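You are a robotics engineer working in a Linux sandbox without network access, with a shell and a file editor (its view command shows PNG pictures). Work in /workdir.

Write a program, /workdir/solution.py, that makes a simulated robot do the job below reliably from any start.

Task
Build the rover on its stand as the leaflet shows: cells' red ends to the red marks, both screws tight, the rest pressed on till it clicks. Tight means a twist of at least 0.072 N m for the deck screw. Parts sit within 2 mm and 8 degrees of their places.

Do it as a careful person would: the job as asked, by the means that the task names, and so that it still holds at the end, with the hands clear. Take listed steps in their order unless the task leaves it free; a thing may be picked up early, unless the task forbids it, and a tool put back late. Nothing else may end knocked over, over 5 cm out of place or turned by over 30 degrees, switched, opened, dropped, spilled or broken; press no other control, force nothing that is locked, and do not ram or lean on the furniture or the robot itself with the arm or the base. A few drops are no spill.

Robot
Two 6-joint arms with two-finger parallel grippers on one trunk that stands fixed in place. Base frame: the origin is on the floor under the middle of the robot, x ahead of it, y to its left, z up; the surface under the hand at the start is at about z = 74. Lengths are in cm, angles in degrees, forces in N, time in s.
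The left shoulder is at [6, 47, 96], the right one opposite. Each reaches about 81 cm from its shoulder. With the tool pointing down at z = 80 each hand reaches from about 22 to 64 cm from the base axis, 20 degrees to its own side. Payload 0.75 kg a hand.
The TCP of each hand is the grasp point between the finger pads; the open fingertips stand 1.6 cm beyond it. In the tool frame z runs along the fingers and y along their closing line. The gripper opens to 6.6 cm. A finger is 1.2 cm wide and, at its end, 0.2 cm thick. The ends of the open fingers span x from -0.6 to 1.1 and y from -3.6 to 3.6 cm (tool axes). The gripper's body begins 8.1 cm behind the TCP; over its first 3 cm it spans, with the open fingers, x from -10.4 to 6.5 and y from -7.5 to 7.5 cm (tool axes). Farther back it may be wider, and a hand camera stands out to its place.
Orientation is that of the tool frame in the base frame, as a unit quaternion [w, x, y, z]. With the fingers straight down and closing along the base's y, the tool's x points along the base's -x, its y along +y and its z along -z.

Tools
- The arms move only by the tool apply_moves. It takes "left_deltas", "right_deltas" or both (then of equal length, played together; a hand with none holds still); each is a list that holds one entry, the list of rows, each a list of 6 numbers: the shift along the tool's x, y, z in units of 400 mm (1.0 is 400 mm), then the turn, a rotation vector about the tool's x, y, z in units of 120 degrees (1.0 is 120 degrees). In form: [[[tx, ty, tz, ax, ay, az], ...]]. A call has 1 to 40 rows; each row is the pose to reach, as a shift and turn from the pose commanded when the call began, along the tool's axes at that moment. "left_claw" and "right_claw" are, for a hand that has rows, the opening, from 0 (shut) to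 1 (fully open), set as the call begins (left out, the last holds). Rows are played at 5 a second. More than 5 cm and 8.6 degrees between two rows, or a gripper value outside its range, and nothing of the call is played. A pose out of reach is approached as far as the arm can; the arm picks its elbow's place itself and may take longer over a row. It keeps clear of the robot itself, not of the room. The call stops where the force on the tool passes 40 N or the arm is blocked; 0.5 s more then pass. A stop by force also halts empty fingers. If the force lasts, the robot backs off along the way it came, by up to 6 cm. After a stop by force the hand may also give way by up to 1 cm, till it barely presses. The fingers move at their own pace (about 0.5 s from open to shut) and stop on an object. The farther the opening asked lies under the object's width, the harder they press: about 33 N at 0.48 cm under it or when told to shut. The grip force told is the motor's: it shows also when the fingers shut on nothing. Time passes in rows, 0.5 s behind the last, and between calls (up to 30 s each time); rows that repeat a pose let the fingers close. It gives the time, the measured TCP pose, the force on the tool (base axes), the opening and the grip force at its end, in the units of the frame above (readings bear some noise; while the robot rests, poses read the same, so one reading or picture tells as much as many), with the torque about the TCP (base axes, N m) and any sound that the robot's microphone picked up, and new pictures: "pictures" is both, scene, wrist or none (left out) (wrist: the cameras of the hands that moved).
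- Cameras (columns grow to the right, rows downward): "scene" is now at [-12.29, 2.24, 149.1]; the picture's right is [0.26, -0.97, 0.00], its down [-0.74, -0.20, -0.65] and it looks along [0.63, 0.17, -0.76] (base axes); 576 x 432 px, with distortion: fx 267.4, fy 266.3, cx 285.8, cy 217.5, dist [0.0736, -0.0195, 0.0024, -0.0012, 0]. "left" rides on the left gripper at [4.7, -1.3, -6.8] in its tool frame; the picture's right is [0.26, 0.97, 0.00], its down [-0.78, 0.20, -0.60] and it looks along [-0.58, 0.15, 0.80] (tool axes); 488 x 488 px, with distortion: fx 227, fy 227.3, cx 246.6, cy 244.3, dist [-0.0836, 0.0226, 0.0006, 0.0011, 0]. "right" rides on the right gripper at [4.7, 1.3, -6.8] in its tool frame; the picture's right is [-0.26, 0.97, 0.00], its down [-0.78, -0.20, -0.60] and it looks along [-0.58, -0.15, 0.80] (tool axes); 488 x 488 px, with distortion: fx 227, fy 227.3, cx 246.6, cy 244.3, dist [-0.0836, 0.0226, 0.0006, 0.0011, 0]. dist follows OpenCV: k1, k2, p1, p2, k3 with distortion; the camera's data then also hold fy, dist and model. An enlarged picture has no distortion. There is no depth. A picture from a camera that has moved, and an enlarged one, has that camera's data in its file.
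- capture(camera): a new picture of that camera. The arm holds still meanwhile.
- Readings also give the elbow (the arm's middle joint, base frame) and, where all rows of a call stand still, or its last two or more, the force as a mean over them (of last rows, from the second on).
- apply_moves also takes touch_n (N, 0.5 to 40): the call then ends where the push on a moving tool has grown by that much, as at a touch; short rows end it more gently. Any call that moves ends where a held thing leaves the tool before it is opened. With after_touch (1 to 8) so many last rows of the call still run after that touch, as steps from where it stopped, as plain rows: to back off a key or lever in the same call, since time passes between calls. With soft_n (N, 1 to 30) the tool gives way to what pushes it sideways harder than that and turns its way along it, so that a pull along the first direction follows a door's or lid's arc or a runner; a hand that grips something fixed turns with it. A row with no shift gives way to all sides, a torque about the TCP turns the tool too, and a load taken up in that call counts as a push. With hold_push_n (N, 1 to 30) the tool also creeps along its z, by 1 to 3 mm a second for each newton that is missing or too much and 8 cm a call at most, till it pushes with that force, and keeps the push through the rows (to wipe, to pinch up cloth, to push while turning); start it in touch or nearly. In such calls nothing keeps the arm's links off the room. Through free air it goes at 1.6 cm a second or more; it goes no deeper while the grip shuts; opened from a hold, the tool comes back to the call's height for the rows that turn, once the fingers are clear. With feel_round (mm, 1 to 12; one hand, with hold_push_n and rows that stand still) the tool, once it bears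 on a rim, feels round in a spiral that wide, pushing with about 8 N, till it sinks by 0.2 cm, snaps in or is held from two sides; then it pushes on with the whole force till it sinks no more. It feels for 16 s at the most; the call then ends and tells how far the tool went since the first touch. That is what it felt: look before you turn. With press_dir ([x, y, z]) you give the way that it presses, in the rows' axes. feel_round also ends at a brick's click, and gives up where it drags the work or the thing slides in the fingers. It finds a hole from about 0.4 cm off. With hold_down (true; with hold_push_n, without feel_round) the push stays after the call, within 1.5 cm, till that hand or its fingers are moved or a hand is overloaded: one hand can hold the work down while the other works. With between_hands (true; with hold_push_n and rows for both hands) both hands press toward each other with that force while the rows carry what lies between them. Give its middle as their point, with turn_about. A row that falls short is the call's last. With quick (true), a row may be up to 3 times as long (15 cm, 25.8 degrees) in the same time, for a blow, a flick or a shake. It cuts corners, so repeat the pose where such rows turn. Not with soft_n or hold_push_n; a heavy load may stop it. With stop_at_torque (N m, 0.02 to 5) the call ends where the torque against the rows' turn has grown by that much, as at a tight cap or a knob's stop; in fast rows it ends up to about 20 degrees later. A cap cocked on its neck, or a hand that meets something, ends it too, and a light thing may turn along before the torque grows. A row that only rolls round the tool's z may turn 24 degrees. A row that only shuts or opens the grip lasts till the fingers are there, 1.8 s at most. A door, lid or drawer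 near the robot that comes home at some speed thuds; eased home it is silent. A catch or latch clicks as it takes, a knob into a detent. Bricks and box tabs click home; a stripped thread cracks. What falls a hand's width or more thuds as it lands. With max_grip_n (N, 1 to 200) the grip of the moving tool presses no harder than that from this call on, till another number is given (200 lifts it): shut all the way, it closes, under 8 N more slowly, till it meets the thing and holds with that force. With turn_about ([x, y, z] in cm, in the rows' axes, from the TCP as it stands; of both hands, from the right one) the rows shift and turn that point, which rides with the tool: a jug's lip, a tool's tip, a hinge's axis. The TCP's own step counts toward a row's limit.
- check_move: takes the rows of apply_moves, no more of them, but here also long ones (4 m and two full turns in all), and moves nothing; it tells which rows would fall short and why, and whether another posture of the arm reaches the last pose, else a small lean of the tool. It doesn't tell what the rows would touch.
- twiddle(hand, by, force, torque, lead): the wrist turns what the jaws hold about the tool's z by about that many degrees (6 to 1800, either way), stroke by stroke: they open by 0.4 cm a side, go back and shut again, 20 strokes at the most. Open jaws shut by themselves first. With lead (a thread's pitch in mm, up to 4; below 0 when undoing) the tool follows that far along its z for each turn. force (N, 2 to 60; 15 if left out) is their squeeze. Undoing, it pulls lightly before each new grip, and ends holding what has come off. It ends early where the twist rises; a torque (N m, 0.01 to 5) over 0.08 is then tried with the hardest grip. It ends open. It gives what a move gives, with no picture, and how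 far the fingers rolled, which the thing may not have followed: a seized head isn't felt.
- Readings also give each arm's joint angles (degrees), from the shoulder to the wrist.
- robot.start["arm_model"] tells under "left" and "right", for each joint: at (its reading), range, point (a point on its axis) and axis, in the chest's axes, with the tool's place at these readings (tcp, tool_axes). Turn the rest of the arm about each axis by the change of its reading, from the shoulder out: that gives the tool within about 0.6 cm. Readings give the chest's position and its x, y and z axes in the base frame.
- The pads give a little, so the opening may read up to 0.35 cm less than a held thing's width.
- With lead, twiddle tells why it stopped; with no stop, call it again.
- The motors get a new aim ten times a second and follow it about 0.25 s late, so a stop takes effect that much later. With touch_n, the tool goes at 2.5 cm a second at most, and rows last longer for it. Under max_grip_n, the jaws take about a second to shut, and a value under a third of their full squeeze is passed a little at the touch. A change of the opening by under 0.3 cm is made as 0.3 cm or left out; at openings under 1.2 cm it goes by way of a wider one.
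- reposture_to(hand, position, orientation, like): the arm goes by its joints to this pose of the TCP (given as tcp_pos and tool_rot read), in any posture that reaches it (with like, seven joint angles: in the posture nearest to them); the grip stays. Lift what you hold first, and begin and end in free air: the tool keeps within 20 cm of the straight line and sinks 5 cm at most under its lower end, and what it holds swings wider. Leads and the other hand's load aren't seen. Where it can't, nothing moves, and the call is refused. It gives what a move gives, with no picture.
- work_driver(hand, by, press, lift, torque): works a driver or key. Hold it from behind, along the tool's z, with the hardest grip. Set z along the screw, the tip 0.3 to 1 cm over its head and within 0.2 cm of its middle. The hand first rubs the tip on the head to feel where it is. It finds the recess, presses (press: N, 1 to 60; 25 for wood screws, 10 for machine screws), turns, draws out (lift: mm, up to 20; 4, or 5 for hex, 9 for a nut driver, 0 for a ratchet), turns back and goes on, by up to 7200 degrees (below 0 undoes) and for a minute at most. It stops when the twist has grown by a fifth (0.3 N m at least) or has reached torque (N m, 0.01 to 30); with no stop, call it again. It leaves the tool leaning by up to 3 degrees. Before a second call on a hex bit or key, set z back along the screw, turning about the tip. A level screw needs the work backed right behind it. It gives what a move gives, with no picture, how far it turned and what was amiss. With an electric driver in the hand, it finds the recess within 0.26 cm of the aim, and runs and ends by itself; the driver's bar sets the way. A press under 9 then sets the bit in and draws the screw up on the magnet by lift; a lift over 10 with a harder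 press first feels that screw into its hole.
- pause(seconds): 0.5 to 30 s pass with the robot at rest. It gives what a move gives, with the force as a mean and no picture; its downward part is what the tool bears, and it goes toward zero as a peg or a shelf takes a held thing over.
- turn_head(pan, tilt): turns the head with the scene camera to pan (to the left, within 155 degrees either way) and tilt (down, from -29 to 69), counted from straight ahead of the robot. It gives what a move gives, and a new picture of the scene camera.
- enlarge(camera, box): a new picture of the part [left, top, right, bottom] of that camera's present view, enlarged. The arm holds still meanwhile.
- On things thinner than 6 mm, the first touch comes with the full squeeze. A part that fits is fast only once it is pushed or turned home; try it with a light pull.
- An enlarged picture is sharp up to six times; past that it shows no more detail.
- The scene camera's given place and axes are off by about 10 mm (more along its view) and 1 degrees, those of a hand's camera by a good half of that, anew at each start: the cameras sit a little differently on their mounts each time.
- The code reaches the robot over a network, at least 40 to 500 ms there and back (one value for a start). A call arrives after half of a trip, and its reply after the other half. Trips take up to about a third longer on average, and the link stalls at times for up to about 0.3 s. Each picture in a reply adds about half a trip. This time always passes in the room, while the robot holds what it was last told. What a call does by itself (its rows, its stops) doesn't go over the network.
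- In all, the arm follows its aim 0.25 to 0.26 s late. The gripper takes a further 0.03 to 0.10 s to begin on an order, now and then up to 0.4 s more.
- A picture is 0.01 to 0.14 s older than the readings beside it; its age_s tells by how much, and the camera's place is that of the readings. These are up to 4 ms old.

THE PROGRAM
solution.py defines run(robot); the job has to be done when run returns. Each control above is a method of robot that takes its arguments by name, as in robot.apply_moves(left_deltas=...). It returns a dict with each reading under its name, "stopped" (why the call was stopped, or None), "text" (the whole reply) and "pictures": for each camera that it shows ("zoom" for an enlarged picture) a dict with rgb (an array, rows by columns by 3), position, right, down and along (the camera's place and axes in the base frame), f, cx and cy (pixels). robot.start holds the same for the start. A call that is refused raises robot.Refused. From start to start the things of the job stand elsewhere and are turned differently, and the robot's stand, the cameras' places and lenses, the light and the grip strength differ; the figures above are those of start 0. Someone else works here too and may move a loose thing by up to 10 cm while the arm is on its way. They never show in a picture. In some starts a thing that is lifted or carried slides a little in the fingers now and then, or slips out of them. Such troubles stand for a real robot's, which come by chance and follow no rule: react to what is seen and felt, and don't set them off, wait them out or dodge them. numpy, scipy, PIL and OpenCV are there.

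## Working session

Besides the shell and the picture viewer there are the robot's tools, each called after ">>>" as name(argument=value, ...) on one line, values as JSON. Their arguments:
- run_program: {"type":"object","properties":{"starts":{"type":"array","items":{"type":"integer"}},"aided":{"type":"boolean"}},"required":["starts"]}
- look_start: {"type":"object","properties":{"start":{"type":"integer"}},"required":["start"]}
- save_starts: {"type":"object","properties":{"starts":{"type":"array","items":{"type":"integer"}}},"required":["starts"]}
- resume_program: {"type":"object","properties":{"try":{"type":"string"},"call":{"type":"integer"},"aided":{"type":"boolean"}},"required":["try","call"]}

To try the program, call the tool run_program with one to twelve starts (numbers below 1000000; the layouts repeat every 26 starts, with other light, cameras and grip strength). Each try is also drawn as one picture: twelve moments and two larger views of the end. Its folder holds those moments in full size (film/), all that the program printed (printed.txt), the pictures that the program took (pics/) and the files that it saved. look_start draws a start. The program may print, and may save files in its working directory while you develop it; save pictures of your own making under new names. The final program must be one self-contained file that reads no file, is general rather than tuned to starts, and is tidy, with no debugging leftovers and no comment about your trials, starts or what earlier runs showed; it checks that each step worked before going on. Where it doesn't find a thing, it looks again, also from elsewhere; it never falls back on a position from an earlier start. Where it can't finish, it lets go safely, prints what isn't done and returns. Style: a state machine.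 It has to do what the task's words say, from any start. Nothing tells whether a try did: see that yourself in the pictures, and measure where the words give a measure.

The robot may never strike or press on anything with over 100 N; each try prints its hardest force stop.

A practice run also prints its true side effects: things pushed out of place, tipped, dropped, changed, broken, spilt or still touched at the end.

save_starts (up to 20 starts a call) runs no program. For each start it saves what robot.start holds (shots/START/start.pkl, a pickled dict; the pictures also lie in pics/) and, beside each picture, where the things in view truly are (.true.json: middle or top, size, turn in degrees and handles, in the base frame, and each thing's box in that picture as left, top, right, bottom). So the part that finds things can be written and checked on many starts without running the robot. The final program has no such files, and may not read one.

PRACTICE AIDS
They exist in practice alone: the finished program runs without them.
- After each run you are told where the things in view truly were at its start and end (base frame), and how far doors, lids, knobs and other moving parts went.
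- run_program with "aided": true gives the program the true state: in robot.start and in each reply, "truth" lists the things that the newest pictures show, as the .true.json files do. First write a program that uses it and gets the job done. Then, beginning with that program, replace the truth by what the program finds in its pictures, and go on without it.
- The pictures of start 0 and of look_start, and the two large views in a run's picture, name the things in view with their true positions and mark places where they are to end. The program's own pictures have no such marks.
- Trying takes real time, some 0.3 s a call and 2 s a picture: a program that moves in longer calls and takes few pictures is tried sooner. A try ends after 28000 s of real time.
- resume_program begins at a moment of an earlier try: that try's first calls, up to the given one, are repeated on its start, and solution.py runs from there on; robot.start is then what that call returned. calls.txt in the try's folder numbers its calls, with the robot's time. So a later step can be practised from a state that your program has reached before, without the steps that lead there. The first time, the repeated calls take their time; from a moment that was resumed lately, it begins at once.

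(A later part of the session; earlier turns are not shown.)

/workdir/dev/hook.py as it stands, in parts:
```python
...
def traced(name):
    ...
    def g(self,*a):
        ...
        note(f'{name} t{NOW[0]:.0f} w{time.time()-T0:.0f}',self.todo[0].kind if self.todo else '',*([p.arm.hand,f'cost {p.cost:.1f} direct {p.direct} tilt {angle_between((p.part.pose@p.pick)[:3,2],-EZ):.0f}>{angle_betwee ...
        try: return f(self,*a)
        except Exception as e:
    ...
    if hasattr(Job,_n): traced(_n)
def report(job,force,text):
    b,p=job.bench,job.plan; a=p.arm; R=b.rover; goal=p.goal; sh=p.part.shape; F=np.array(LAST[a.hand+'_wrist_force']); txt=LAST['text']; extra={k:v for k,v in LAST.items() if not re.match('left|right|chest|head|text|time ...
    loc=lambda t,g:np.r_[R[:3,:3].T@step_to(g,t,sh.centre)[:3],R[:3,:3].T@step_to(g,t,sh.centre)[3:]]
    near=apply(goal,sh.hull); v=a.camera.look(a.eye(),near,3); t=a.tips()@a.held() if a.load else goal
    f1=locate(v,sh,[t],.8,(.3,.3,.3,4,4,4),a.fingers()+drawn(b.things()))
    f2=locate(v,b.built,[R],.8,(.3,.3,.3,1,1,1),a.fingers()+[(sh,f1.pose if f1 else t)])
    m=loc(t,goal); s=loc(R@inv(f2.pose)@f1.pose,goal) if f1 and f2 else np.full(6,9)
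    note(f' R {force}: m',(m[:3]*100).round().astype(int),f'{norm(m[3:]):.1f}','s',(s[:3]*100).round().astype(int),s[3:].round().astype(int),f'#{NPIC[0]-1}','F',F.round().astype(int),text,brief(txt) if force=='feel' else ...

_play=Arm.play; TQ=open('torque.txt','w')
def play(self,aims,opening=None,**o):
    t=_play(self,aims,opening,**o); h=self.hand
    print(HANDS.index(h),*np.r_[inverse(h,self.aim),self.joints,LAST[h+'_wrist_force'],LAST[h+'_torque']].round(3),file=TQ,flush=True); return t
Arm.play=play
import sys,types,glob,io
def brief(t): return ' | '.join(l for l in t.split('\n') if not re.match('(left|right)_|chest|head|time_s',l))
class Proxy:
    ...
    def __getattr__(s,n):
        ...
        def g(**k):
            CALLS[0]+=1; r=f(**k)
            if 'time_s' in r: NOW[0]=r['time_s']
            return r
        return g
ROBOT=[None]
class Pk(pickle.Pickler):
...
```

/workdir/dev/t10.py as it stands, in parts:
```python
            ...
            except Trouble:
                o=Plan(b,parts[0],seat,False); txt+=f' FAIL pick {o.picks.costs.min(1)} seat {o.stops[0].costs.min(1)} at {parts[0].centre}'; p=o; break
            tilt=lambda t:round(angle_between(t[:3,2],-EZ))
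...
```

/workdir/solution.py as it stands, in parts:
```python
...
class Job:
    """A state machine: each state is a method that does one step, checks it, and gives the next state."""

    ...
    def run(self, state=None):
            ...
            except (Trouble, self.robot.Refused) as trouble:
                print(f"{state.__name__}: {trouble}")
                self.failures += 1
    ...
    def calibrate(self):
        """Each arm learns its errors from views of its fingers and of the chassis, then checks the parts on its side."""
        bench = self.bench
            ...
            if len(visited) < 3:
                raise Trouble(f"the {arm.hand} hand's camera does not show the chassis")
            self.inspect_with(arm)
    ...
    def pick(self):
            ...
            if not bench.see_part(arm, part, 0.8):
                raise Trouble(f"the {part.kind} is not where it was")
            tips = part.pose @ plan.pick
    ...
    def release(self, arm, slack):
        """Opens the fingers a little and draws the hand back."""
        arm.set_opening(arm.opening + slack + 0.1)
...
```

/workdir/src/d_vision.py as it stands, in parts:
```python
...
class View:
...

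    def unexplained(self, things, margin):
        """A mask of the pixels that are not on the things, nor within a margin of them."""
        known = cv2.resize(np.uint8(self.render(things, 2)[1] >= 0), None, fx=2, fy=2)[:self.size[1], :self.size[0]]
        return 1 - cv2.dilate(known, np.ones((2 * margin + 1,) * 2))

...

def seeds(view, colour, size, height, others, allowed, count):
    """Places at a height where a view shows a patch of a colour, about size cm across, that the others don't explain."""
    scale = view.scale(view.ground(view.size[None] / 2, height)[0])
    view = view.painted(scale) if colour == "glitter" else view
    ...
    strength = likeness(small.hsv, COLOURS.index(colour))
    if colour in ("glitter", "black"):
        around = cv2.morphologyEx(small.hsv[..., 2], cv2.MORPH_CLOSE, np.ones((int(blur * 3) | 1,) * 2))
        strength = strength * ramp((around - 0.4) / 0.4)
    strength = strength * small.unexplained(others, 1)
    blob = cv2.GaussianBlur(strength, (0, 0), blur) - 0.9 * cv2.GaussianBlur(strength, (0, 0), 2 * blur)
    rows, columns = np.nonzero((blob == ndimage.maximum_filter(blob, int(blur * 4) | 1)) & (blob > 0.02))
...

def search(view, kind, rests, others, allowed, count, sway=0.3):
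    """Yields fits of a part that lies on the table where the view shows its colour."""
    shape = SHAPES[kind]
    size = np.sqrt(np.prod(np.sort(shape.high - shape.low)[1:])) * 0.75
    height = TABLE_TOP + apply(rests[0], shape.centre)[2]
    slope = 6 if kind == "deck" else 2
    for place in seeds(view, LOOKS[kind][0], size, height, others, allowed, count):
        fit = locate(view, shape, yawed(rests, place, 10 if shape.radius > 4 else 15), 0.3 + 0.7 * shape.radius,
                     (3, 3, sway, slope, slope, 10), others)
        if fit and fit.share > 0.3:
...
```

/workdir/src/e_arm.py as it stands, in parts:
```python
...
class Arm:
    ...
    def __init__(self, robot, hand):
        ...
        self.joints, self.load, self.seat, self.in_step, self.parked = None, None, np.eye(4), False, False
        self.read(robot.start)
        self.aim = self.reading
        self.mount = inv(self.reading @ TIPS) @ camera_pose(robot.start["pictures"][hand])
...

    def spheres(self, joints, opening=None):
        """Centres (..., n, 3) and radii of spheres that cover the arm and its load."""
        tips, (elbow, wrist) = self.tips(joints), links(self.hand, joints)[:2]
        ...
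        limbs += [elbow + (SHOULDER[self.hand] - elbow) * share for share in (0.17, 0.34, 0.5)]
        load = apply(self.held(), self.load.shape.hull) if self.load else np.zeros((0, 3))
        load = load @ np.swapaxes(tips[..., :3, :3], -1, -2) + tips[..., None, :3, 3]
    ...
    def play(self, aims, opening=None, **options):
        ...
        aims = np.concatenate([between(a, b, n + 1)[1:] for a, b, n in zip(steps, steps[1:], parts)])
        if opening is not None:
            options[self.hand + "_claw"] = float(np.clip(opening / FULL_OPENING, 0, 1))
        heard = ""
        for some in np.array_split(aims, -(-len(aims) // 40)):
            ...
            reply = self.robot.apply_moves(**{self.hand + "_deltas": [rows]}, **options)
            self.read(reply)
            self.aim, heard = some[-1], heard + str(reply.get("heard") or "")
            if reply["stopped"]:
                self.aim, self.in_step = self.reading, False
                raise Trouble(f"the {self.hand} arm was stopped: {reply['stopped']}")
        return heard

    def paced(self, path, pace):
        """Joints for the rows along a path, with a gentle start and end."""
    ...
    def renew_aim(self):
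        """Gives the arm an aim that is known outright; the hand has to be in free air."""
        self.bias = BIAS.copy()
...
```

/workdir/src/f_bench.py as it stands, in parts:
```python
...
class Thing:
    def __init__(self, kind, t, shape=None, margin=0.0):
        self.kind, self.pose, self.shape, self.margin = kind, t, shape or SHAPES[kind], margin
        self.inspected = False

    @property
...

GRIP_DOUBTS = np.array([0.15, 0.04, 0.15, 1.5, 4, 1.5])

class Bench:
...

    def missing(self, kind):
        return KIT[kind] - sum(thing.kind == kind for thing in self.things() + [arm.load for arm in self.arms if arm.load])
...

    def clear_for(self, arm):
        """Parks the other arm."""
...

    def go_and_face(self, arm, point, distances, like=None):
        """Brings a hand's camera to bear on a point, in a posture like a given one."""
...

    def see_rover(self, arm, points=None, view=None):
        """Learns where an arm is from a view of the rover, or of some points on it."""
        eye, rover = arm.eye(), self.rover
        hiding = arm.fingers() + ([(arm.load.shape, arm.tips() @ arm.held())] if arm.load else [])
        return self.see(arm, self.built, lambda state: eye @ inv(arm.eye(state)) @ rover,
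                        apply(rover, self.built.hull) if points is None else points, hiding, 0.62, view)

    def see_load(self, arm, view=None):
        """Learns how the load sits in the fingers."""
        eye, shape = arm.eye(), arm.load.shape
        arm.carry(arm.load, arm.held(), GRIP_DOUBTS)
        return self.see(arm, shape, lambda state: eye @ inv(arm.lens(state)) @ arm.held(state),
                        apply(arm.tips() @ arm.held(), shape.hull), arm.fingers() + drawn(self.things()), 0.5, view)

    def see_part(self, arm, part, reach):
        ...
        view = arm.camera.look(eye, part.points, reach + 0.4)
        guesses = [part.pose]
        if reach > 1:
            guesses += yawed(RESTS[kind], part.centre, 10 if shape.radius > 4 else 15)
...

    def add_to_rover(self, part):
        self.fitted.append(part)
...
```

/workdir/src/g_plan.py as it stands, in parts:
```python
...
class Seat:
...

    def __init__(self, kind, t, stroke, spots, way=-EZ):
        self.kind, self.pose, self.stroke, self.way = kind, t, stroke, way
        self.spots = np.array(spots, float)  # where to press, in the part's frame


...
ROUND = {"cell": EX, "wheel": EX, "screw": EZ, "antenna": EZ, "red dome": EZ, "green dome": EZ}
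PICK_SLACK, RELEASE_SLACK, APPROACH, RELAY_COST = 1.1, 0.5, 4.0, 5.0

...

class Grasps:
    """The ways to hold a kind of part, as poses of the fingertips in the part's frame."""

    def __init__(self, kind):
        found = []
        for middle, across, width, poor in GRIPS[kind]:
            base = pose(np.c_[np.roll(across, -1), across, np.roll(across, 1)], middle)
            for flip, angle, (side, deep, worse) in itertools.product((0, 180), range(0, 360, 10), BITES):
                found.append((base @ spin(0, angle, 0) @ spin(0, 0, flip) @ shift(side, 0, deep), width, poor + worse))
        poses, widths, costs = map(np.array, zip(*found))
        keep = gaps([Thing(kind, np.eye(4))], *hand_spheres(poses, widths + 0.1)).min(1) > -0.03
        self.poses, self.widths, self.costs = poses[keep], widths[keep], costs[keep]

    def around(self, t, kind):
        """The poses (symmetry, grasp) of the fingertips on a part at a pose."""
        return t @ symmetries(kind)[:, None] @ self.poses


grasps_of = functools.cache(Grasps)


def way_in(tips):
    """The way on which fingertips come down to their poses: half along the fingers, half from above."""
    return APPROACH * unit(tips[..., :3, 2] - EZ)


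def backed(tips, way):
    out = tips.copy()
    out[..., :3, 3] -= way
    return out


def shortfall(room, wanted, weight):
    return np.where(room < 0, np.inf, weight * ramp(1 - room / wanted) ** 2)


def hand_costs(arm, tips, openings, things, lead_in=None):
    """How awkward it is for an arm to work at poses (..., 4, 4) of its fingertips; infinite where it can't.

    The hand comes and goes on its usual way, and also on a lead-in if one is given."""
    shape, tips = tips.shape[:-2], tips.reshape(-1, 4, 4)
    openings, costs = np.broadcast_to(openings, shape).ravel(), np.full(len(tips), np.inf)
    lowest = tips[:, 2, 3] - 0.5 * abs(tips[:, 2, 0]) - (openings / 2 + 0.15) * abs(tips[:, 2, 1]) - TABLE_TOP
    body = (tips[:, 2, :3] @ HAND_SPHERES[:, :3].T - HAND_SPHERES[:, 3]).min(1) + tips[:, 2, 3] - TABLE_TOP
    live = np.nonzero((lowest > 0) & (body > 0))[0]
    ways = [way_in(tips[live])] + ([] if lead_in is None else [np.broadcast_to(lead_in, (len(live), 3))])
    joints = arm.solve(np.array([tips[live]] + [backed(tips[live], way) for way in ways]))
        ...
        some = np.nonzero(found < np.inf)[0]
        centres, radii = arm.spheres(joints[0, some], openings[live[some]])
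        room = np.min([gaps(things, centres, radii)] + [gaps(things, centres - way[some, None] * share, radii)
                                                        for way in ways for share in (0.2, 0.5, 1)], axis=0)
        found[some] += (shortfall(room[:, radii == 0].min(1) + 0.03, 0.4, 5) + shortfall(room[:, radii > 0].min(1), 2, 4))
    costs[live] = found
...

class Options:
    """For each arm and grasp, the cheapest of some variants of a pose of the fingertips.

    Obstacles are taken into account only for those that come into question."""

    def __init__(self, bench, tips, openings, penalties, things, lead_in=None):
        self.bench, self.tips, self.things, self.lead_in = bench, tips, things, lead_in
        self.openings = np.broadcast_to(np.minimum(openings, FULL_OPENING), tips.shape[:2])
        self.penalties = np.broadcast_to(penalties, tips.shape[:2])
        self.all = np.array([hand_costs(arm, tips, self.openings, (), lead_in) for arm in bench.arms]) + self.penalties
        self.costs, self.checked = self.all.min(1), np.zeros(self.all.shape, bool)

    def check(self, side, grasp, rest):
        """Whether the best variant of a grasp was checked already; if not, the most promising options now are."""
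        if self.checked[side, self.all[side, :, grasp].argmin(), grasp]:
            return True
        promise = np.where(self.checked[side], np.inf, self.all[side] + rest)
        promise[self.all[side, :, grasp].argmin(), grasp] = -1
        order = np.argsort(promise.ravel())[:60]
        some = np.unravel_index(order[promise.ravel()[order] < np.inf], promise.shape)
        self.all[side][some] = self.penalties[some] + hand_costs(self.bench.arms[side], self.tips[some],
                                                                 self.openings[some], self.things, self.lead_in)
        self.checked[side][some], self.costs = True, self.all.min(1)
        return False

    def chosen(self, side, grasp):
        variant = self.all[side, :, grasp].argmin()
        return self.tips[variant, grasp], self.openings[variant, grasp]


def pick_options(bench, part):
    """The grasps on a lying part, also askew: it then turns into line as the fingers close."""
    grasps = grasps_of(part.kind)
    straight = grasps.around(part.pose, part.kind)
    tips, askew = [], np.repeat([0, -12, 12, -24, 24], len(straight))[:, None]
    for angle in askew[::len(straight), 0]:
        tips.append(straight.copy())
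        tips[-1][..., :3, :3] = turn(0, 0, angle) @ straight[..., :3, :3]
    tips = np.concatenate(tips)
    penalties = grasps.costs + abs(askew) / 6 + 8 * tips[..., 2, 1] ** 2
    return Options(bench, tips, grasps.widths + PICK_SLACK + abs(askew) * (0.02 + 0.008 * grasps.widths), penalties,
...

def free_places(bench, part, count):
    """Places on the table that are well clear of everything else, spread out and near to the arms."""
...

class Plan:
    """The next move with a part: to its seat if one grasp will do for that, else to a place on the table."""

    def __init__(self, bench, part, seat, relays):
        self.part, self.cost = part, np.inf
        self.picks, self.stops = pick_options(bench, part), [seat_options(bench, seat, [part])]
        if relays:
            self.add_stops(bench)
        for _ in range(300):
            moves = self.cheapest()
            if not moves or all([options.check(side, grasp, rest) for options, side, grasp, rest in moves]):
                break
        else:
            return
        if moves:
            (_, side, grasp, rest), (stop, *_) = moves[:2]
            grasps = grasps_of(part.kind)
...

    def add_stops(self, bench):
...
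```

View /workdir/v/a.png

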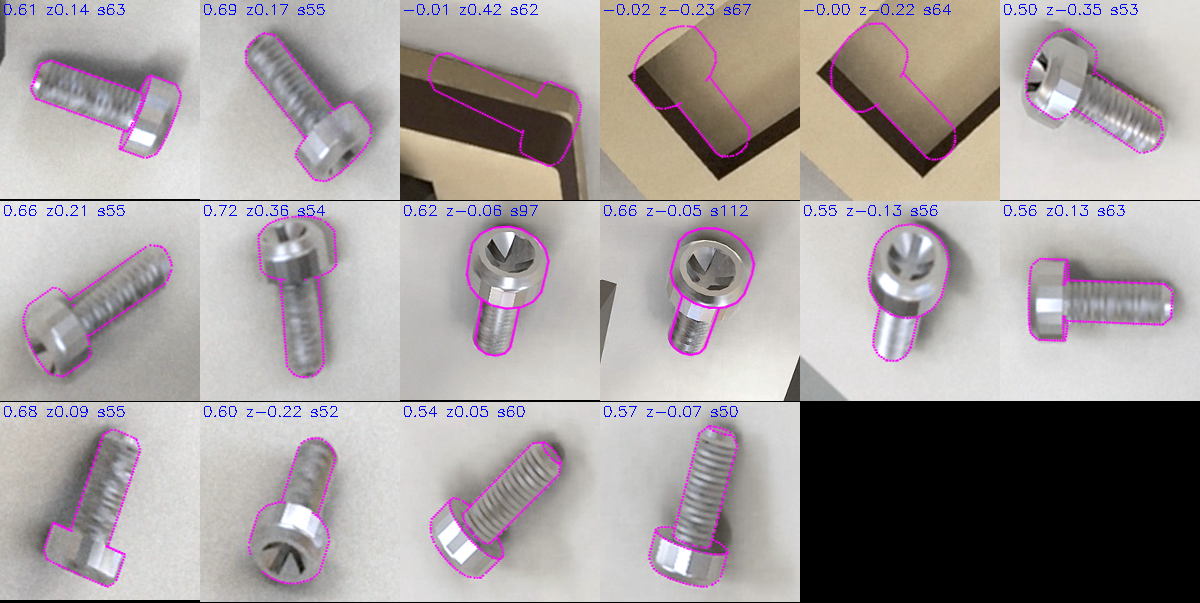

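```bash
cd /workdir && python3 - <<'EOF'
# ---------------- arm
p='src/e_arm.py'; s=open(p).read()
s=s.replace('''    def spheres(self, joints, opening=None):
        """Centres (..., n, 3) and radii of spheres that cover the arm and its load."""''','''    def hiding(self):
        """The fingers and their load as (shape, pose) pairs."""
        return self.fingers() + ([(self.load.shape, self.tips() @ self.held())] if self.load else [])

    def spheres(self, joints, opening=None, loaded=True):
        """Centres (..., n, 3) and radii of spheres that cover the arm and its load."""''')
s=s.replace("self.load.shape.hull) if self.load else np.zeros((0, 3))","self.load.shape.hull) if self.load and loaded else np.zeros((0, 3))")
s=s.replace('''        if opening is not None:
            options[self.hand + "_claw"]''','''        if opening is not None:
            self.shut = opening == 0
            options[self.hand + "_claw"]''')
s=s.replace("        self.read(robot.start)\n","        self.shut = False\n        self.read(robot.start)\n")
s=s.replace('''        self.read(reply)
        self.aim, self.in_step = forward(self.hand, self.aims(self.joints, np.zeros(6))), False
        return str(reply.get("heard") or "")
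''','''        self.read(reply)
        self.renew_aim()
        return str(reply.get("heard") or "")

    def relax(self):
        """Takes back any push."""
        self.play(np.array([forward(self.hand, self.aims(self.joints, np.zeros(6)))] * 2))
''')
s=s.replace('''"""Gives the arm an aim that is known outright; the hand has to be in free air."""''','''"""Gives the arm an aim that is known outright: to stay where it is."""''')
open(p,'w').write(s)

# ---------------- vision
p='src/d_vision.py'; s=open(p).read()
s=s.replace('''    def unexplained(self, things, margin):
        """A mask of the pixels that are not on the things, nor within a margin of them."""
        known = cv2.resize(np.uint8(self.render(things, 2)[1] >= 0), None, fx=2, fy=2)[:self.size[1], :self.size[0]]
''','''    def unexplained(self, things, margin, colours=range(len(COLOURS))):
        """A mask of the pixels that are not on the things' faces of some colours, nor within a margin of them."""
        known = np.uint8(np.isin(self.render(things, 2)[2], colours))
        known = cv2.resize(known, None, fx=2, fy=2)[:self.size[1], :self.size[0]]
''')
s=s.replace('''def seeds(view, colour, size, height, others, allowed, count):
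    """Places at a height where a view shows a patch of a colour, about size cm across, that the others don't explain."""
''','''def seeds(view, colour, size, height, others, allowed, count, on_top=False):
    """Places at a height where a view shows a patch of a colour, about size cm across, that the others don't explain.

    The patch lies beside the others, unless it may be on top of them."""
''')
s=s.replace('''    if colour in ("glitter", "black"):
''','''    if colour in ("glitter", "black") and not on_top:
''')
s=s.replace('''    strength = strength * small.unexplained(others, 1)
    blob''','''    alike = [COLOURS.index(name) for name in (("shiny", "steel") if colour == "glitter" else (colour,))]
    strength = strength * (small.unexplained(others, 2, alike) if on_top else small.unexplained(others, 1))
    blob''')
s=s.replace('''def search(view, kind, rests, others, allowed, count, sway=0.3):''','''def patch_size(shape):
    return np.sqrt(np.prod(np.sort(shape.high - shape.low)[1:])) * 0.75


def search(view, kind, rests, others, allowed, count):''')
s=s.replace('''    size = np.sqrt(np.prod(np.sort(shape.high - shape.low)[1:])) * 0.75
    height = TABLE_TOP''','''    height = TABLE_TOP''').replace("seeds(view, LOOKS[kind][0], size, height","seeds(view, LOOKS[kind][0], patch_size(shape), height").replace("(3, 3, sway, slope, slope, 10)","(3, 3, 0.3, slope, slope, 10)")
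open(p,'w').write(s)

# ---------------- bench
p='src/f_bench.py'; s=open(p).read()
s=s.replace("        self.inspected = False\n","        self.inspected, self.perched = False, False\n")
s=s.replace('''    def missing(self, kind):''','''    def perched_candidates(self, view, kind, hiding):
        """Parts of a kind that a view shows lying anyhow, on the table or on other things, the likeliest first."""
        shape, things, eye = SHAPES[kind], self.things(), view.eye[:3, 3]
        others, found = drawn(things) + hiding, []
        flat = np.array(yawed(RESTS[kind], (0, 0), 5))[:, :3, :3]
        tipped = Rotation.from_rotvec(self.random.normal(0, 0.25, (400, 3))).as_matrix() @ self.random.choice(flat, 400)
        turns = np.vstack([tipped, Rotation.random(300, self.random).as_matrix()])
        outlines = (shape.hull - shape.centre) @ np.swapaxes(turns, 1, 2)
        for place in seeds(view, LOOKS[kind][0], patch_size(shape), TABLE_TOP, others, self.allowed, 3, True):
            centres = place + np.arange(0, 14, 0.3)[:, None] * unit(eye - place)
            points = centres[:, None, None] + outlines[:, ::2]
            sunk = np.minimum(gaps(things, points, most=0.1), points[..., 2] - TABLE_TOP).min(2) < -0.15
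            lowest = np.minimum(len(centres) - sunk[::-1].argmax(0), len(centres) - 1) * sunk.any(0)
            guesses = [pose(rot, centres[k] - rot @ shape.centre) for rot, k in zip(turns, lowest)]
            fit = locate(view, shape, guesses, 0.3 + 0.6 * shape.radius, (2, 2, 1, 15, 15, 15), others, 12)
            if fit and fit.score > 0.5 and fit.share > 0.3:
                found.append((fit.score, Thing(kind, fit.pose)))
                found[-1][1].perched = True
        return [part for _, part in sorted(found, key=lambda pair: -pair[0])]

    def missing(self, kind):''')
s=s.replace('''        hiding = arm.fingers() + ([(arm.load.shape, arm.tips() @ arm.held())] if arm.load else [])
        return self.see(arm, self.built, lambda state: eye @ inv(arm.eye(state)) @ rover,
                        apply(rover, self.built.hull) if points is None else points, hiding, 0.62, view)''','''        return self.see(arm, self.built, lambda state: eye @ inv(arm.eye(state)) @ rover, apply(rover, self.built.hull),
                        arm.hiding() + drawn(self.loose), 0.62, view)''').replace('''    def see_rover(self, arm, points=None, view=None):
        """Learns where an arm is from a view of the rover, or of some points on it."""''','''    def see_rover(self, arm, view=None):
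        """Learns where an arm is from a view of the rover."""''')
s=s.replace('''    def see_load(self, arm, view=None):''','''    def see_load(self, arm, view=None, doubts=GRIP_DOUBTS):''').replace("arm.carry(arm.load, arm.held(), GRIP_DOUBTS)","arm.carry(arm.load, arm.held(), doubts)").replace("drawn(self.things()), 0.5, view)","drawn(self.things()), 0.42, view)")
old=s[s.index("        guesses = [part.pose]\n"):s.index("    def add_to_rover")]
new='''        guesses, slope = [part.pose], 10 if part.perched else 6 if kind in PROPPED else 1.5
        if reach > 1 and not part.perched:
            guesses += yawed(RESTS[kind], part.centre, 10 if shape.radius > 4 else 15)
        fit = locate(view, shape, guesses, reach, (reach, reach, 0.3 + 0.4 * part.perched, slope, slope, 10),
                     arm.fingers() + drawn(self.things([part])), 6)
        if not fit or fit.score < 0.48 or fit.share < 0.25:
            return False
        seen, rest = inv(eye) @ fit.pose, laid(kind, fit.pose)
        part.perched &= path_lengths(np.array([rest, fit.pose]), 0.4, 8)[0] > 1
        if part.perched or kind in PROPPED:
            part.pose = fit.pose
        else:
            doubt = np.diag(np.square([30, 30, 1.0 if kind == "screw" else 0.08, 1.5, 1.5, 90]))
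            doubt += np.linalg.inv(fit.information + 1e-4 * np.eye(6))
            arm.learn(lambda state: eye @ inv(arm.eye(state)) @ rest, fit.pose, np.linalg.inv(doubt), shape.centre)
            part.pose = laid(kind, arm.eye() @ seen)
            ray = apply(arm.eye() @ seen, shape.centre) - arm.eye()[:3, 3]
            part.pose[:3, 3] += arm.eye()[:3, 3] + ray * (part.centre[2] - arm.eye()[2, 3]) / ray[2] - part.centre
        part.inspected = True
        return True

'''
s=s.replace(old,new)
open(p,'w').write(s)

# ---------------- plan
p='src/g_plan.py'; s=open(p).read()
old=s[s.index("class Grasps:"):s.index("def way_in(")]
new='''class Grasps:
    """Ways to hold a kind of part, as poses of the fingertips in the part's frame.

    Each has a width, a cost, and a depth by which the fingers may seem to cut into other things."""

    def __init__(self, kind, poses, widths, costs, gives):
        self.kind, self.poses, self.widths, self.costs, self.gives = kind, poses, widths, costs, gives

    def around(self, t):
        """The poses (symmetry, grasp) of the fingertips on a part at a pose."""
        return t @ symmetries(self.kind)[:, None] @ self.poses

    def with_that_of(self, arm):
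        return Grasps(self.kind, np.vstack([self.poses, inv(arm.held())[None]]), np.r_[self.widths, arm.opening + 0.1],
                      np.r_[self.costs, 0], np.r_[self.gives, HELD_GIVE])

    def likeness(self, grasp):
        """How alike each of the grasps is to another, from 0 to 1."""
        apart = np.linalg.norm(self.poses[:, :3, 3] - grasp[:3, 3], axis=1)
        return np.exp(-apart - 3 * np.linalg.norm(self.poses[:, :3, 2] - grasp[:3, 2], axis=1))


@functools.cache
def grasps_of(kind):
    found = []
    for middle, across, width, poor in GRIPS[kind]:
        base = pose(np.c_[np.roll(across, -1), across, np.roll(across, 1)], middle)
        for flip, angle, (side, deep, worse) in itertools.product((0, 180), range(0, 360, 10), BITES):
            found.append((base @ spin(0, angle, 0) @ spin(0, 0, flip) @ shift(side, 0, deep), width, poor + worse, 0.03))
    columns = [np.array(column) for column in zip(*found)]
    keep = gaps([Thing(kind, np.eye(4))], *hand_spheres(columns[0], columns[1] + 0.1)).min(1) > -0.03
    return Grasps(kind, *[column[keep] for column in columns])


'''
s=s.replace(old,new)
s=s.replace("PICK_SLACK, RELEASE_SLACK, APPROACH, RELAY_COST = 1.1, 0.5, 4.0, 5.0","PICK_SLACK, RELEASE_SLACK, HELD_GIVE, APPROACH, RELAY_COST = 1.1, 0.5, 0.25, 4.0, 5.0")
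s=s.replace("def hand_costs(arm, tips, openings, things, lead_in=None):","def hand_costs(arm, tips, openings, things, lead_in, gives=0.03):")
s=s.replace('''    openings, costs = np.broadcast_to(openings, shape).ravel(), np.full(len(tips), np.inf)
    lowest = tips[:, 2, 3] - 0.5 * abs(tips[:, 2, 0]) - (openings / 2 + 0.15) * abs(tips[:, 2, 1]) - TABLE_TOP''','''    openings, gives = (np.broadcast_to(values, shape).ravel() for values in (openings, gives))
    costs = np.full(len(tips), np.inf)
    lowest = tips[:, 2, 3] - 0.5 * abs(tips[:, 2, 0]) - (openings / 2 + 0.15) * abs(tips[:, 2, 1]) - TABLE_TOP + gives''')
s=s.replace("ways = [way_in(tips[live])] + ([] if lead_in is None else [np.broadcast_to(lead_in, (len(live), 3))])","ways = [way_in(tips[live]), np.broadcast_to(lead_in, (len(live), 3))]")
s=s.replace("The hand comes and goes on its usual way, and also on a lead-in if one is given.","The hand comes and goes on its usual way, and also on a lead-in.")
s=s.replace("arm.spheres(joints[0, some], openings[live[some]])","arm.spheres(joints[0, some], openings[live[some]], False)")
s=s.replace("found[some] += (shortfall(room[:, radii == 0].min(1) + 0.03, 0.4, 5) + shortfall(room[:, radii > 0].min(1), 2, 4))","found[some] += (shortfall(room[:, radii == 0].min(1) + gives[live[some]], 0.4, 5)\n                        + shortfall(room[:, radii > 0].min(1), 2, 4))")
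old=s[s.index("class Options:"):s.index("def free_places(")]
new='''class Options:
    """For each arm and grasp, the cheapest of some variants of a pose of the fingertips.

    Obstacles are taken into account only for those that come into question."""

    def __init__(self, bench, tips, openings, penalties, gives, things, lead_in=-2.5 * EZ):
        self.bench, self.tips, self.things, self.lead_in = bench, tips, things, lead_in
        self.openings, self.penalties, self.gives = (np.broadcast_to(values, tips.shape[:2]) for values in (
            np.minimum(openings, FULL_OPENING), penalties, gives))
        self.all = np.array([hand_costs(arm, tips, self.openings, (), lead_in, gives) for arm in bench.arms]) + penalties
        self.costs, self.checked = self.all.min(1), np.zeros(self.all.shape, bool)

    def check(self, side, grasp, rest):
        """Whether the best variant of a grasp was checked already; if not, the most promising options now are."""
        if self.checked[side, self.all[side, :, grasp].argmin(), grasp]:
            return True
        promise = np.where(self.checked[side], np.inf, self.all[side] + rest)
        promise[self.all[side, :, grasp].argmin(), grasp] = -1
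        order = np.argsort(promise.ravel())[:60]
        some = np.unravel_index(order[promise.ravel()[order] < np.inf], promise.shape)
        self.all[side][some] = self.penalties[some] + hand_costs(
            self.bench.arms[side], self.tips[some], self.openings[some], self.things, self.lead_in, self.gives[some])
        self.checked[side][some], self.costs = True, self.all.min(1)
        return False

    def chosen(self, side, grasp):
        variant = self.all[side, :, grasp].argmin()
        return self.tips[variant, grasp], self.openings[variant, grasp]


def pick_options(bench, part, grasps, shunned):
    """The grasps on a lying part, also askew: it then turns into line as the fingers close."""
    straight = grasps.around(part.pose)
    tips, askew = [], np.repeat([0, -12, 12, -24, 24], len(straight))[:, None]
    for angle in askew[::len(straight), 0]:
        tips.append(straight.copy())
        tips[-1][..., :3, :3] = turn(0, 0, angle) @ straight[..., :3, :3]
    tips = np.concatenate(tips)
    penalties = grasps.costs + abs(askew) / 6 + 8 * tips[..., 2, 1] ** 2 + 2 * sum(map(grasps.likeness, shunned))
    return Options(bench, tips, grasps.widths + PICK_SLACK + abs(askew) * (0.02 + 0.008 * grasps.widths), penalties,
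                   grasps.gives, bench.things())


def holding_options(bench, arm, grasps):
    """The one option of an arm that holds a part already, by the last of the grasps."""
    options = Options(bench, grasps.around(arm.tips() @ arm.held())[:1], arm.opening, np.inf, 0, ())
    options.checked[:], options.costs[bench.arms.index(arm), -1] = True, 0
    return options


'''
s=s.replace(old,new)
old=s[s.index("class Plan:"):s.index("    def cheapest(")]
new='''class Plan:
    """The next move with a part: to its seat if one grasp will do for that, else to a place on the table."""

    def __init__(self, bench, part, seat, relays, shunned):
        self.part, self.cost, grasps = part, np.inf, grasps_of(part.kind)
        holder = next((arm for arm in bench.arms if arm.load is part), None)
        grasps = grasps.with_that_of(holder) if holder else grasps
        self.picks = holding_options(bench, holder, grasps) if holder else pick_options(bench, part, grasps, shunned)
        penalties = 2 * grasps.costs + 4 * sum(map(grasps.likeness, shunned))
        self.stops = [Options(bench, grasps.around(bench.rover @ seat.pose), grasps.widths + RELEASE_SLACK, penalties,
                              grasps.gives, bench.things([part]), bench.rover[:3, :3] @ seat.way * (seat.stroke + 1.5))]
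        if relays:
            self.add_stops(bench, grasps)
        for _ in range(300):
            moves = self.cheapest()
            if not moves or all([options.check(side, grasp, rest) for options, side, grasp, rest in moves]):
                break
        else:
            return
        if moves:
            (_, side, grasp, rest), (stop, *_) = moves[:2]
            self.arm, self.cost = bench.arms[side], self.picks.costs[side, grasp] + rest[grasp]
            self.grasp, self.width = grasps.poses[grasp], grasps.widths[grasp]
            tips, self.opening = self.picks.chosen(side, grasp)
            self.pick = inv(part.pose) @ tips
            self.goal, self.direct = stop.chosen(side, grasp)[0] @ inv(self.grasp), stop is self.stops[0]

    def add_stops(self, bench, grasps):
        kind, others = self.part.kind, bench.things([self.part])
        for place in free_places(bench, self.part, 9):
            for rest, risk in TABLE_RESTS[kind]:
                upright = kind in ROUND and abs((rest[:3, :3] @ ROUND[kind])[2]) > 0.9
                for t in yawed([rest], place, 360 if upright else 20):
                    room = gaps(others, apply(t, SHAPES[kind].hull)).min()
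                    if room > 1:
                        tips = grasps.around(t)
                        tips = tips if upright or kind not in ROUND else tips[::12]
                        self.stops.append(Options(bench, tips, grasps.widths + PICK_SLACK,
                                                  grasps.costs + risk + (3 - room) / 4, grasps.gives, others))

'''
s=s.replace(old,new)
s=s.replace('''def best_plan(bench, parts, seat):
    """The best plan for any of some like parts."""
    best = min((Plan(bench, part, seat, False) for part in parts), key=lambda plan: plan.cost)
    if best.cost > RELAY_COST + 3:
        best = min([best] + [Plan(bench, part, seat, True) for part in parts], key=lambda plan: plan.cost)''','''def best_plan(bench, parts, seat, shunned=()):
    """The best plan for any of some like parts; grasps like the shunned ones are avoided."""
    best = min((Plan(bench, part, seat, False, shunned) for part in parts), key=lambda plan: plan.cost)
    if best.cost > RELAY_COST + 3:
        best = min([best] + [Plan(bench, part, seat, True, shunned) for part in parts], key=lambda plan: plan.cost)''')
s=s.replace('''    def __init__(self, kind, t, stroke, spots, way=-EZ):
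        self.kind, self.pose, self.stroke, self.way = kind, t, stroke, way
''','''    def __init__(self, kind, t, stroke, spots, way=-EZ):
        self.kind, self.pose, self.stroke, self.way = kind, t, stroke, way
        self.clicks = kind not in ("motor", "screw")
''')
open(p,'w').write(s)
EOF
cat > src/h_job.py <<'EOF'


# ---------------------------------------------------------------- the job

MEDIUM, CREEP = (1.2, 4.0), (0.3, 2.0)
PUSHES = (8, 14, 20, 26)  # N
CAUGHT = 0.35  # a part that stops farther than this from its seat has caught on something


class Job:
    """A state machine: each state is a method that does one step, checks it, and gives the next state."""

    def __init__(self, robot):
        self.robot, self.bench, self.todo = robot, Bench(robot), list(SEATS)
        self.arm, self.plan, self.failures, self.shunned = self.bench.arms[0], None, 0, []
        self.last_seen, self.clicked = {}, False

    def run(self, state=None):
        state = state or self.survey
        while state:
            try:
                state = state()
            except (Trouble, self.robot.Refused) as trouble:
                print(f"{state.__name__}: {trouble}")
                self.failures += 1
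                state = self.recover if self.failures < 6 else self.finish if self.failures == 6 else None

    def use(self, arm):
        """Makes an arm the one at work; the other is parked."""
        self.bench.park(self.bench.arms[arm is self.bench.arms[0]])
        self.arm = arm
        return arm

    def face(self, point, distances):
        """Brings the nearer hand's camera to bear on a point. Gives the arm, or None if neither can do that."""
        bench = self.bench
        for arm in sorted(bench.arms, key=lambda arm: norm(SHOULDER[arm.hand] - point) + 15 * arm.parked):
            if len(bench.viewpoints(arm, point, distances)):
                bench.go_and_face(self.use(arm), point, distances)
                return arm
        return None

    def lose(self, part):
        self.last_seen[part.kind] = part.centre
        self.bench.loose = [other for other in self.bench.loose if other is not part]

    def survey(self):
        bench = self.bench
        for arm in bench.arms:
            bench.park(arm)
        self.robot.turn_head(pan=0, tilt=52)
        view = bench.overview()
        bench.find_station(view)
        bench.survey(view)
        return self.calibrate

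    def calibrate(self):
        """Each arm learns its errors from views of its fingers and of the chassis, then checks the parts on its side."""
        bench = self.bench
        for arm in bench.arms:
            self.use(arm)
            for opening in (FULL_OPENING, 3.5, 2.0):
                arm.set_opening(opening)
                bench.see_fingers(arm)
            arm.set_opening(FULL_OPENING)
            middle = bench.rover[:3, 3]
            bench.go_and_face(arm, middle, (14, 18))
            postures, visited = bench.viewpoints(arm, middle, (9, 13)), []
            for _ in range(10):
                if bench.see_rover(arm):
                    visited.append(arm.joints)
                if len(visited) == 6:
                    break
                apart = np.linalg.norm(postures[:, None] - np.array(visited + [arm.joints]), axis=2).min(1)
                best = (np.minimum(apart, 80) - 0.2 * np.linalg.norm(postures - arm.joints, axis=1)).argmax()
                bench.go(arm, postures[best])
                postures = np.delete(postures, best, 0)
            if len(visited) < 3:
                raise Trouble(f"the {arm.hand} hand's camera does not show the chassis")
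            self.inspect([part for part in bench.loose if (part.centre[1] > 0) == (arm.hand == "left")], arm)
        return self.choose

    def inspect(self, parts, arm=None):
        """Takes a close look at parts, and strikes off those that aren't there."""
        bench, distances = self.bench, (10, 14, 18)
        while parts := [part for part in parts if not part.inspected and part in bench.loose]:
            part = min(parts, key=lambda part: norm(part.centre - self.arm.tips()[:3, 3]))
            if arm and len(bench.viewpoints(arm, part.centre, distances)):
                bench.go_and_face(arm, part.centre, distances)
            elif arm or not self.face(part.centre, distances):
                self.lose(part)
                continue
            for other in parts:
                x, y, z = apply(inv(self.arm.eye()), other.centre)
                if other is part or (np.hypot(x, y) < 0.7 * z and z < 24):
                    bench.see_part(self.arm, other, 2.5)
            if not part.inspected:
                self.lose(part)

    def choose(self):
        if not self.todo:
            return self.finish
        bench, seat = self.bench, self.todo[0]
        self.inspect([part for part in bench.loose if part.kind == seat.kind])
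        parts = [part for part in bench.loose if part.kind == seat.kind]
        if not parts or any(part.perched for part in parts) is False and seat.kind in self.last_seen:
            return self.hunt
        self.plan = best_plan(bench, [part for part in parts if part.perched] or parts, seat, self.shunned)
        return self.pick

    def hunt(self):
        """Looks for a missing part: where it was last, then from the head, then all over the table with the hands."""
        bench, kind = self.bench, self.todo[0].kind

        def confirmed(candidates):
            for part in candidates:
                bench.loose.append(part)
                self.inspect([part])
                if part in bench.loose:
                    return True
            return False

        def scan(place):
            arm = self.face(place, (14, 18))
            if not arm:
                return False
            view = arm.camera.look(arm.eye(), place[None], 11)
            return (confirmed(bench.candidates(view, kind, 2, RESTS[kind], 0.55, arm.fingers()))
                    or confirmed(bench.perched_candidates(view, kind, arm.fingers())))

        def from_the_head():
            for arm in bench.arms:
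                bench.park(arm)
            return confirmed(bench.candidates(bench.overview(), kind, 3, RESTS[kind], 0.5))

        last = self.last_seen.get(kind, bench.rover[:3, 3]) * [1, 1, 0] + (TABLE_TOP + 2) * EZ
        grid = np.array(list(itertools.product(range(26, 72, 14), range(-63, 64, 14), [TABLE_TOP + 1])), float)
        grid = sorted(grid[bench.inside(grid) > -8], key=lambda place: norm(place - last))
        found = scan(last) or from_the_head() or any(map(scan, grid))
        self.last_seen.pop(kind, None)
        if not found and not any(part.kind == kind for part in bench.loose):
            raise Trouble(f"the {kind} is nowhere to be seen")
        return self.choose

    def pick(self):
        bench, plan, arm, part = self.bench, self.plan, self.use(self.plan.arm), self.plan.part
        tips = part.pose @ plan.pick
        bench.go(arm, arm.solve(backed(tips, way_in(tips))), plan.opening)
        part.inspected = False
        for share in (0.35, 0):
            if not bench.see_part(arm, part, 0.8) and not part.inspected:
                self.shunned.append(plan.grasp)
                raise Trouble(f"the {part.kind} is not where it was")
            tips = part.pose @ plan.pick
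            arm.slide(backed(tips, share * way_in(tips)), MEDIUM if share else SLOW)
        arm.settle(tips, (0.1, 1))
        part.inspected = False
        arm.set_opening(0)
        if not -0.4 < arm.opening - plan.width < 0.15:
            self.shunned.append(plan.grasp)
            raise Trouble(f"the grip on the {part.kind} is {arm.opening} cm wide, not {plan.width}")
        arm.carry(part, shift(*(inv(arm.tips()) @ tips)[:3, 3] * [1, 0, 1]) @ inv(plan.grasp))
        bench.loose.remove(part)
        arm.slide(shift(0, 0, 2.5) @ arm.tips(), (0.8, 3))
        return self.carry

    def see_load(self, view=None):
        """Finds how the part sits in the fingers, where it may have slid."""
        bench, arm = self.bench, self.arm
        if not bench.see_load(arm, view) and not bench.see_load(arm, None, SLID_DOUBTS):
            raise Trouble(f"the {arm.load.kind} can't be made out in the fingers")

    def carry(self):
        """Brings the part over its goal; if the way it is held doesn't allow for that goal, another is planned."""
        bench, arm, seat = self.bench, self.arm, self.todo[0]

        def lead_in():
            return bench.rover[:3, :3] @ seat.way * (seat.stroke + 1.5) if self.plan.direct else -2.5 * EZ

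        self.see_load()
        for _ in range(3):
            tips = self.plan.goal @ inv(arm.held())
            if hand_costs(arm, tips, arm.opening + RELEASE_SLACK, bench.things(), lead_in(), HELD_GIVE) == np.inf:
                self.plan = best_plan(bench, [arm.load], seat, self.shunned)
            before = arm.held()
            bench.go(arm, arm.solve(backed(self.plan.goal @ inv(before), lead_in())))
            self.see_load()
            if path_lengths(np.array([before, arm.held()]), 0.3, 4)[0] < 1:
                return self.insert if self.plan.direct else self.set_down
        raise Trouble(f"the {seat.kind} does not stay put in the fingers")

    def release(self, slack):
        """Opens the fingers a little and draws the hand back."""
        arm = self.arm
        arm.relax()
        if arm.shut and arm.opening > 0.2:
            arm.set_opening(arm.opening + slack + 0.1)
        arm.carry(None)
        tips = arm.tips()
        arm.slide(backed(tips, way_in(tips)), MEDIUM)

    def set_down(self):
        bench, arm, part = self.bench, self.arm, self.arm.load
        arm.slide(shift(0, 0, -0.05) @ self.plan.goal @ inv(arm.held()), free=False)
        part.pose, part.perched = laid(part.kind, arm.tips() @ arm.held()), False
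        bench.loose.append(part)
        self.release(PICK_SLACK)
        bench.see_part(arm, part, 1.5)
        return self.choose

    def press(self, tips, way, point):
        """Pushes harder and harder till there is a click."""
        for before, force in zip((0,) + PUSHES, PUSHES):
            heard = self.arm.push(tips, way * before, way * force, point)
            report(self, force, heard)
            if "snap" in heard:
                return True
        return False

    def insert(self):
        bench, arm, part, seat, goal = self.bench, self.arm, self.arm.load, self.todo[0], self.plan.goal
        way = bench.rover[:3, :3] @ seat.way

        def tips(short):
            return shift(*-way * short) @ goal @ inv(arm.held())

        def gap():
            return (apply(goal, seat.spots) - apply(arm.tips() @ arm.held(), seat.spots)).mean(0) @ way

        arm.shaken(bench.rover[:3, 3])
        bench.see_rover(arm)
        for _ in range(3):
            arm.slide(tips(seat.stroke + 0.3))
            bench.see_rover(arm, arm.camera.look(arm.eye(), apply(goal, part.shape.hull), 2.5))
            arm.settle(tips(seat.stroke + 0.25))
            report(self, 'above', '')
            heard = arm.slide(tips(0), CREEP, free=False)
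            heard += arm.push(tips(0), way * 0, way * 3, apply(arm.held(), seat.spots.mean(0)), 2)
            report(self, 0, heard)
            if gap() > CAUGHT and not heard:
                heard = arm.feel(way, 8, 4)
                report(self, 'feel', heard)
            if gap() < CAUGHT or heard:
                break
            arm.slide(tips(seat.stroke + 1))
            arm.shaken(bench.rover[:3, 3])
            self.see_load()
            bench.see_rover(arm)
        else:
            self.shunned.append(inv(arm.held()))
            self.plan = best_plan(bench, [part], seat, self.shunned)
            raise Trouble(f"the {part.kind} does not go into its place")
        self.clicked = "snap" in heard or (seat.clicks and self.press(tips(0), way, apply(arm.held(), seat.spots.mean(0))))
        part.pose, part.perched = bench.rover @ seat.pose, True
        bench.loose.append(part)
        self.release(RELEASE_SLACK)
        return self.check

    def check(self):
        """Looks whether the part that was put in is in its place."""
        bench, arm, seat, part = self.bench, self.arm, self.todo[0], self.plan.part
        goal = bench.rover @ seat.pose
        view = arm.camera.look(arm.eye(), apply(goal, part.shape.hull), 2.5)
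        arm.shaken(bench.rover[:3, 3])
        bench.see_rover(arm, view)
        view.eye = arm.eye()
        fit = locate(view, part.shape, [goal], 0.7, (0.15, 0.15, 0.15, 3, 3, 3), arm.fingers() + drawn(bench.things([part])))
        note('  check', self.clicked, fit and (round(fit.score, 2), log6(inv(goal) @ fit.pose)))
        if not self.clicked and (not fit or fit.score < 0.45 or path_lengths(np.array([goal, fit.pose]), 0.45, 8)[0] > 1):
            part.inspected = False
            raise Trouble(f"the {part.kind} is not in its place")
        bench.loose.remove(part)
        bench.add_to_rover(Thing(part.kind, goal))
        return self.poke if seat.clicks and not self.clicked else self.advance

    def poke(self):
        """Presses the part home with shut fingertips."""
        bench, seat = self.bench, self.todo[0]
        way = bench.rover[:3, :3] @ seat.way
        for spot in apply(bench.rover @ seat.pose, seat.spots):
            arm, tips = poke_pose(bench, spot, way, self.arm)
            bench.go(self.use(arm), arm.solve(backed(tips, 2 * way)), 0)
            arm.shaken(bench.rover[:3, 3])
            bench.see_rover(arm)
            arm.settle(backed(tips, 0.8 * way), (0.1, 1))
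            arm.slide(tips, CREEP, free=False)
            self.poking = tips
            self.clicked = self.press(tips, way, np.zeros(3))
            arm.relax()
            arm.slide(backed(tips, 2.5 * way), MEDIUM)
            if self.clicked:
                break
        return self.advance

    def advance(self):
        self.todo.pop(0)
        self.failures, self.shunned = 0, []
        return self.choose

    def recover(self):
        """Gets the arm at work into a known state, clear of things."""
        bench, arm = self.bench, self.arm
        if not bench.fitted:
            return self.survey
        arm.renew_aim()
        if arm.load and arm.opening < self.plan.width - 0.45:
            arm.load.pose = arm.tips() @ arm.held()
            self.lose(arm.load)
            arm.carry(None)
        if arm.load:
            if bench.room(arm, arm.joints) < 0.5:
                arm.slide(shift(0, 0, 2) @ arm.tips())
            return self.carry
        if bench.room(arm, arm.joints) < 1.5:
            self.release(PICK_SLACK)
        return self.choose

    def finish(self):
        for arm in self.bench.arms:
            self.bench.park(arm)


def run(robot):
    Job(robot).run()
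EOF
python3 - <<'EOF'
p='/workdir/src/f_bench.py'; s=open(p).read()
s=s.replace("GRIP_DOUBTS = np.array([0.15, 0.04, 0.15, 1.5, 4, 1.5])","GRIP_DOUBTS, SLID_DOUBTS = np.array([(0.15, 0.04, 0.15, 1.5, 4, 1.5), (0.6, 0.04, 0.6, 3, 18, 3)])")
s=s[:s.index("    def clear_for(")]+s[s.index("    def go_and_face("):]
open(p,'w').write(s)
p='/workdir/dev/hook.py'; s=open(p).read()
old=s[s.index("def report("):s.index("_play=Arm.play")]
new='''def report(job,force,text):
    b,p=job.bench,job.plan; a=job.arm; R=b.rover; goal=p.goal; sh=p.part.shape; F=np.array(LAST[a.hand+'_wrist_force'])
    loc=lambda t,g:np.r_[R[:3,:3].T@step_to(g,t,sh.centre)[:3],R[:3,:3].T@step_to(g,t,sh.centre)[3:]]; I=lambda v:v.round().astype(int)
    if not a.load: note(f' P {force}',I(100*R[:3,:3].T@(a.tips()-job.poking)[:3,3]),'F',I(F),text); return
    t=a.tips()@a.held(); m=loc(t,goal); out=[f' R {force}: m',I(m[:3]*100),f'{norm(m[3:]):.1f}','F',I(F),text]
    if force in SEEN or text:
        v=a.camera.look(a.eye(),apply(goal,sh.hull),3)
        f1=locate(v,sh,[t],.8,(.3,.3,.3,4,4,4),a.fingers()+drawn(b.things()))
        f2=locate(v,b.built,[R],.8,(.3,.3,.3,1,1,1),a.fingers()+[(sh,f1.pose if f1 else t)])
        s=loc(R@inv(f2.pose)@f1.pose,goal) if f1 and f2 else np.full(6,9); out+=['s',I(s[:3]*100),I(s[3:]),f'#{NPIC[0]-1}']
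    note(*out)
SEEN=[0,'feel',26]
'''
s=s.replace(old,new)
s=s.replace("            if 'time_s' in r: NOW[0]=r['time_s']\n","            if 'time_s' in r: NOW[0]=r['time_s']\n            t=brief(r.get('text',''))\n            if t and n!='enlarge': note('   >',CALLS[0],n,t[:400])\n")
s=s.replace("if not re.match('(left|right)_|chest|head|time_s',l))","if l and not re.match('(left|right)_|chest|head |time_s|(left|right) joints allow|stops so far',l))")
s=s.replace("try: return f(self,*a)","try: return f(self,*a)")
open(p,'w').write(s)
EOF
cat > dev/e9.py <<'EOF'
def run(robot):
    job,resumed=get_job(robot); n=start_number()
    pick={0:[7,8,9],3:[0,2,16,6,4],4:[7,10,11,12,13,14],7:[7,12,15,13,10,11]}[n]
    job.todo=[SEATS[k] for k in pick]; job.run()
EOF
dev/mk.sh hook e9; sed -i 's/Plan(b,parts\[0\],seat,False)/Plan(b,parts[0],seat,False,())/' dev/t10.py; python3 dev/t10.py 1 | cut -c1-900
```

```text
2233 solution.py
1 [47.22 -6.37] moto r0.0(10>10); moto r3.6(30>30); clip r5.0(30>60); clip l6.0(40>50); cell r5.3(8>0) 3s; cell l11.4(7>8) r6.3(12>10) 10s; bump l10.2(30>30) r5.1(10>10) 3s; deck r0.0(10>10); scre r2.5(10>70); scre r9.3(30>50); cont l5.1(0>0) r0.1(10>10); shie l8.0(30>30); sona l16.5(6>6) r10.7(34>50) r1.2(0>0) 3s; ante l4.5(21>70); red  FAIL pick [ inf 4.91] seat [0.08 0.  ] at [60.82 -4.75 74.65]; gree r8.5(8>7) l3.5(21>70) 2s; whee r0.1(20>20); whee l0.6(40>42)
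```

```bash
cd /workdir && python3 - <<'EOF'
p='/workdir/src/h_job.py'; s=open(p).read()
s=s.replace("        if not parts or any(part.perched for part in parts) is False and seat.kind in self.last_seen:\n","        if bench.missing(seat.kind) > 0:\n")
s=s.replace('''        found = scan(last) or from_the_head() or any(map(scan, grid))
        self.last_seen.pop(kind, None)
        if not found and not any(part.kind == kind for part in bench.loose):
''','''        if not (scan(last) or from_the_head() or any(map(scan, grid))):
''')
open(p,'w').write(s)
EOF
dev/mk.sh hook e9
```

```text
2231 solution.py
```

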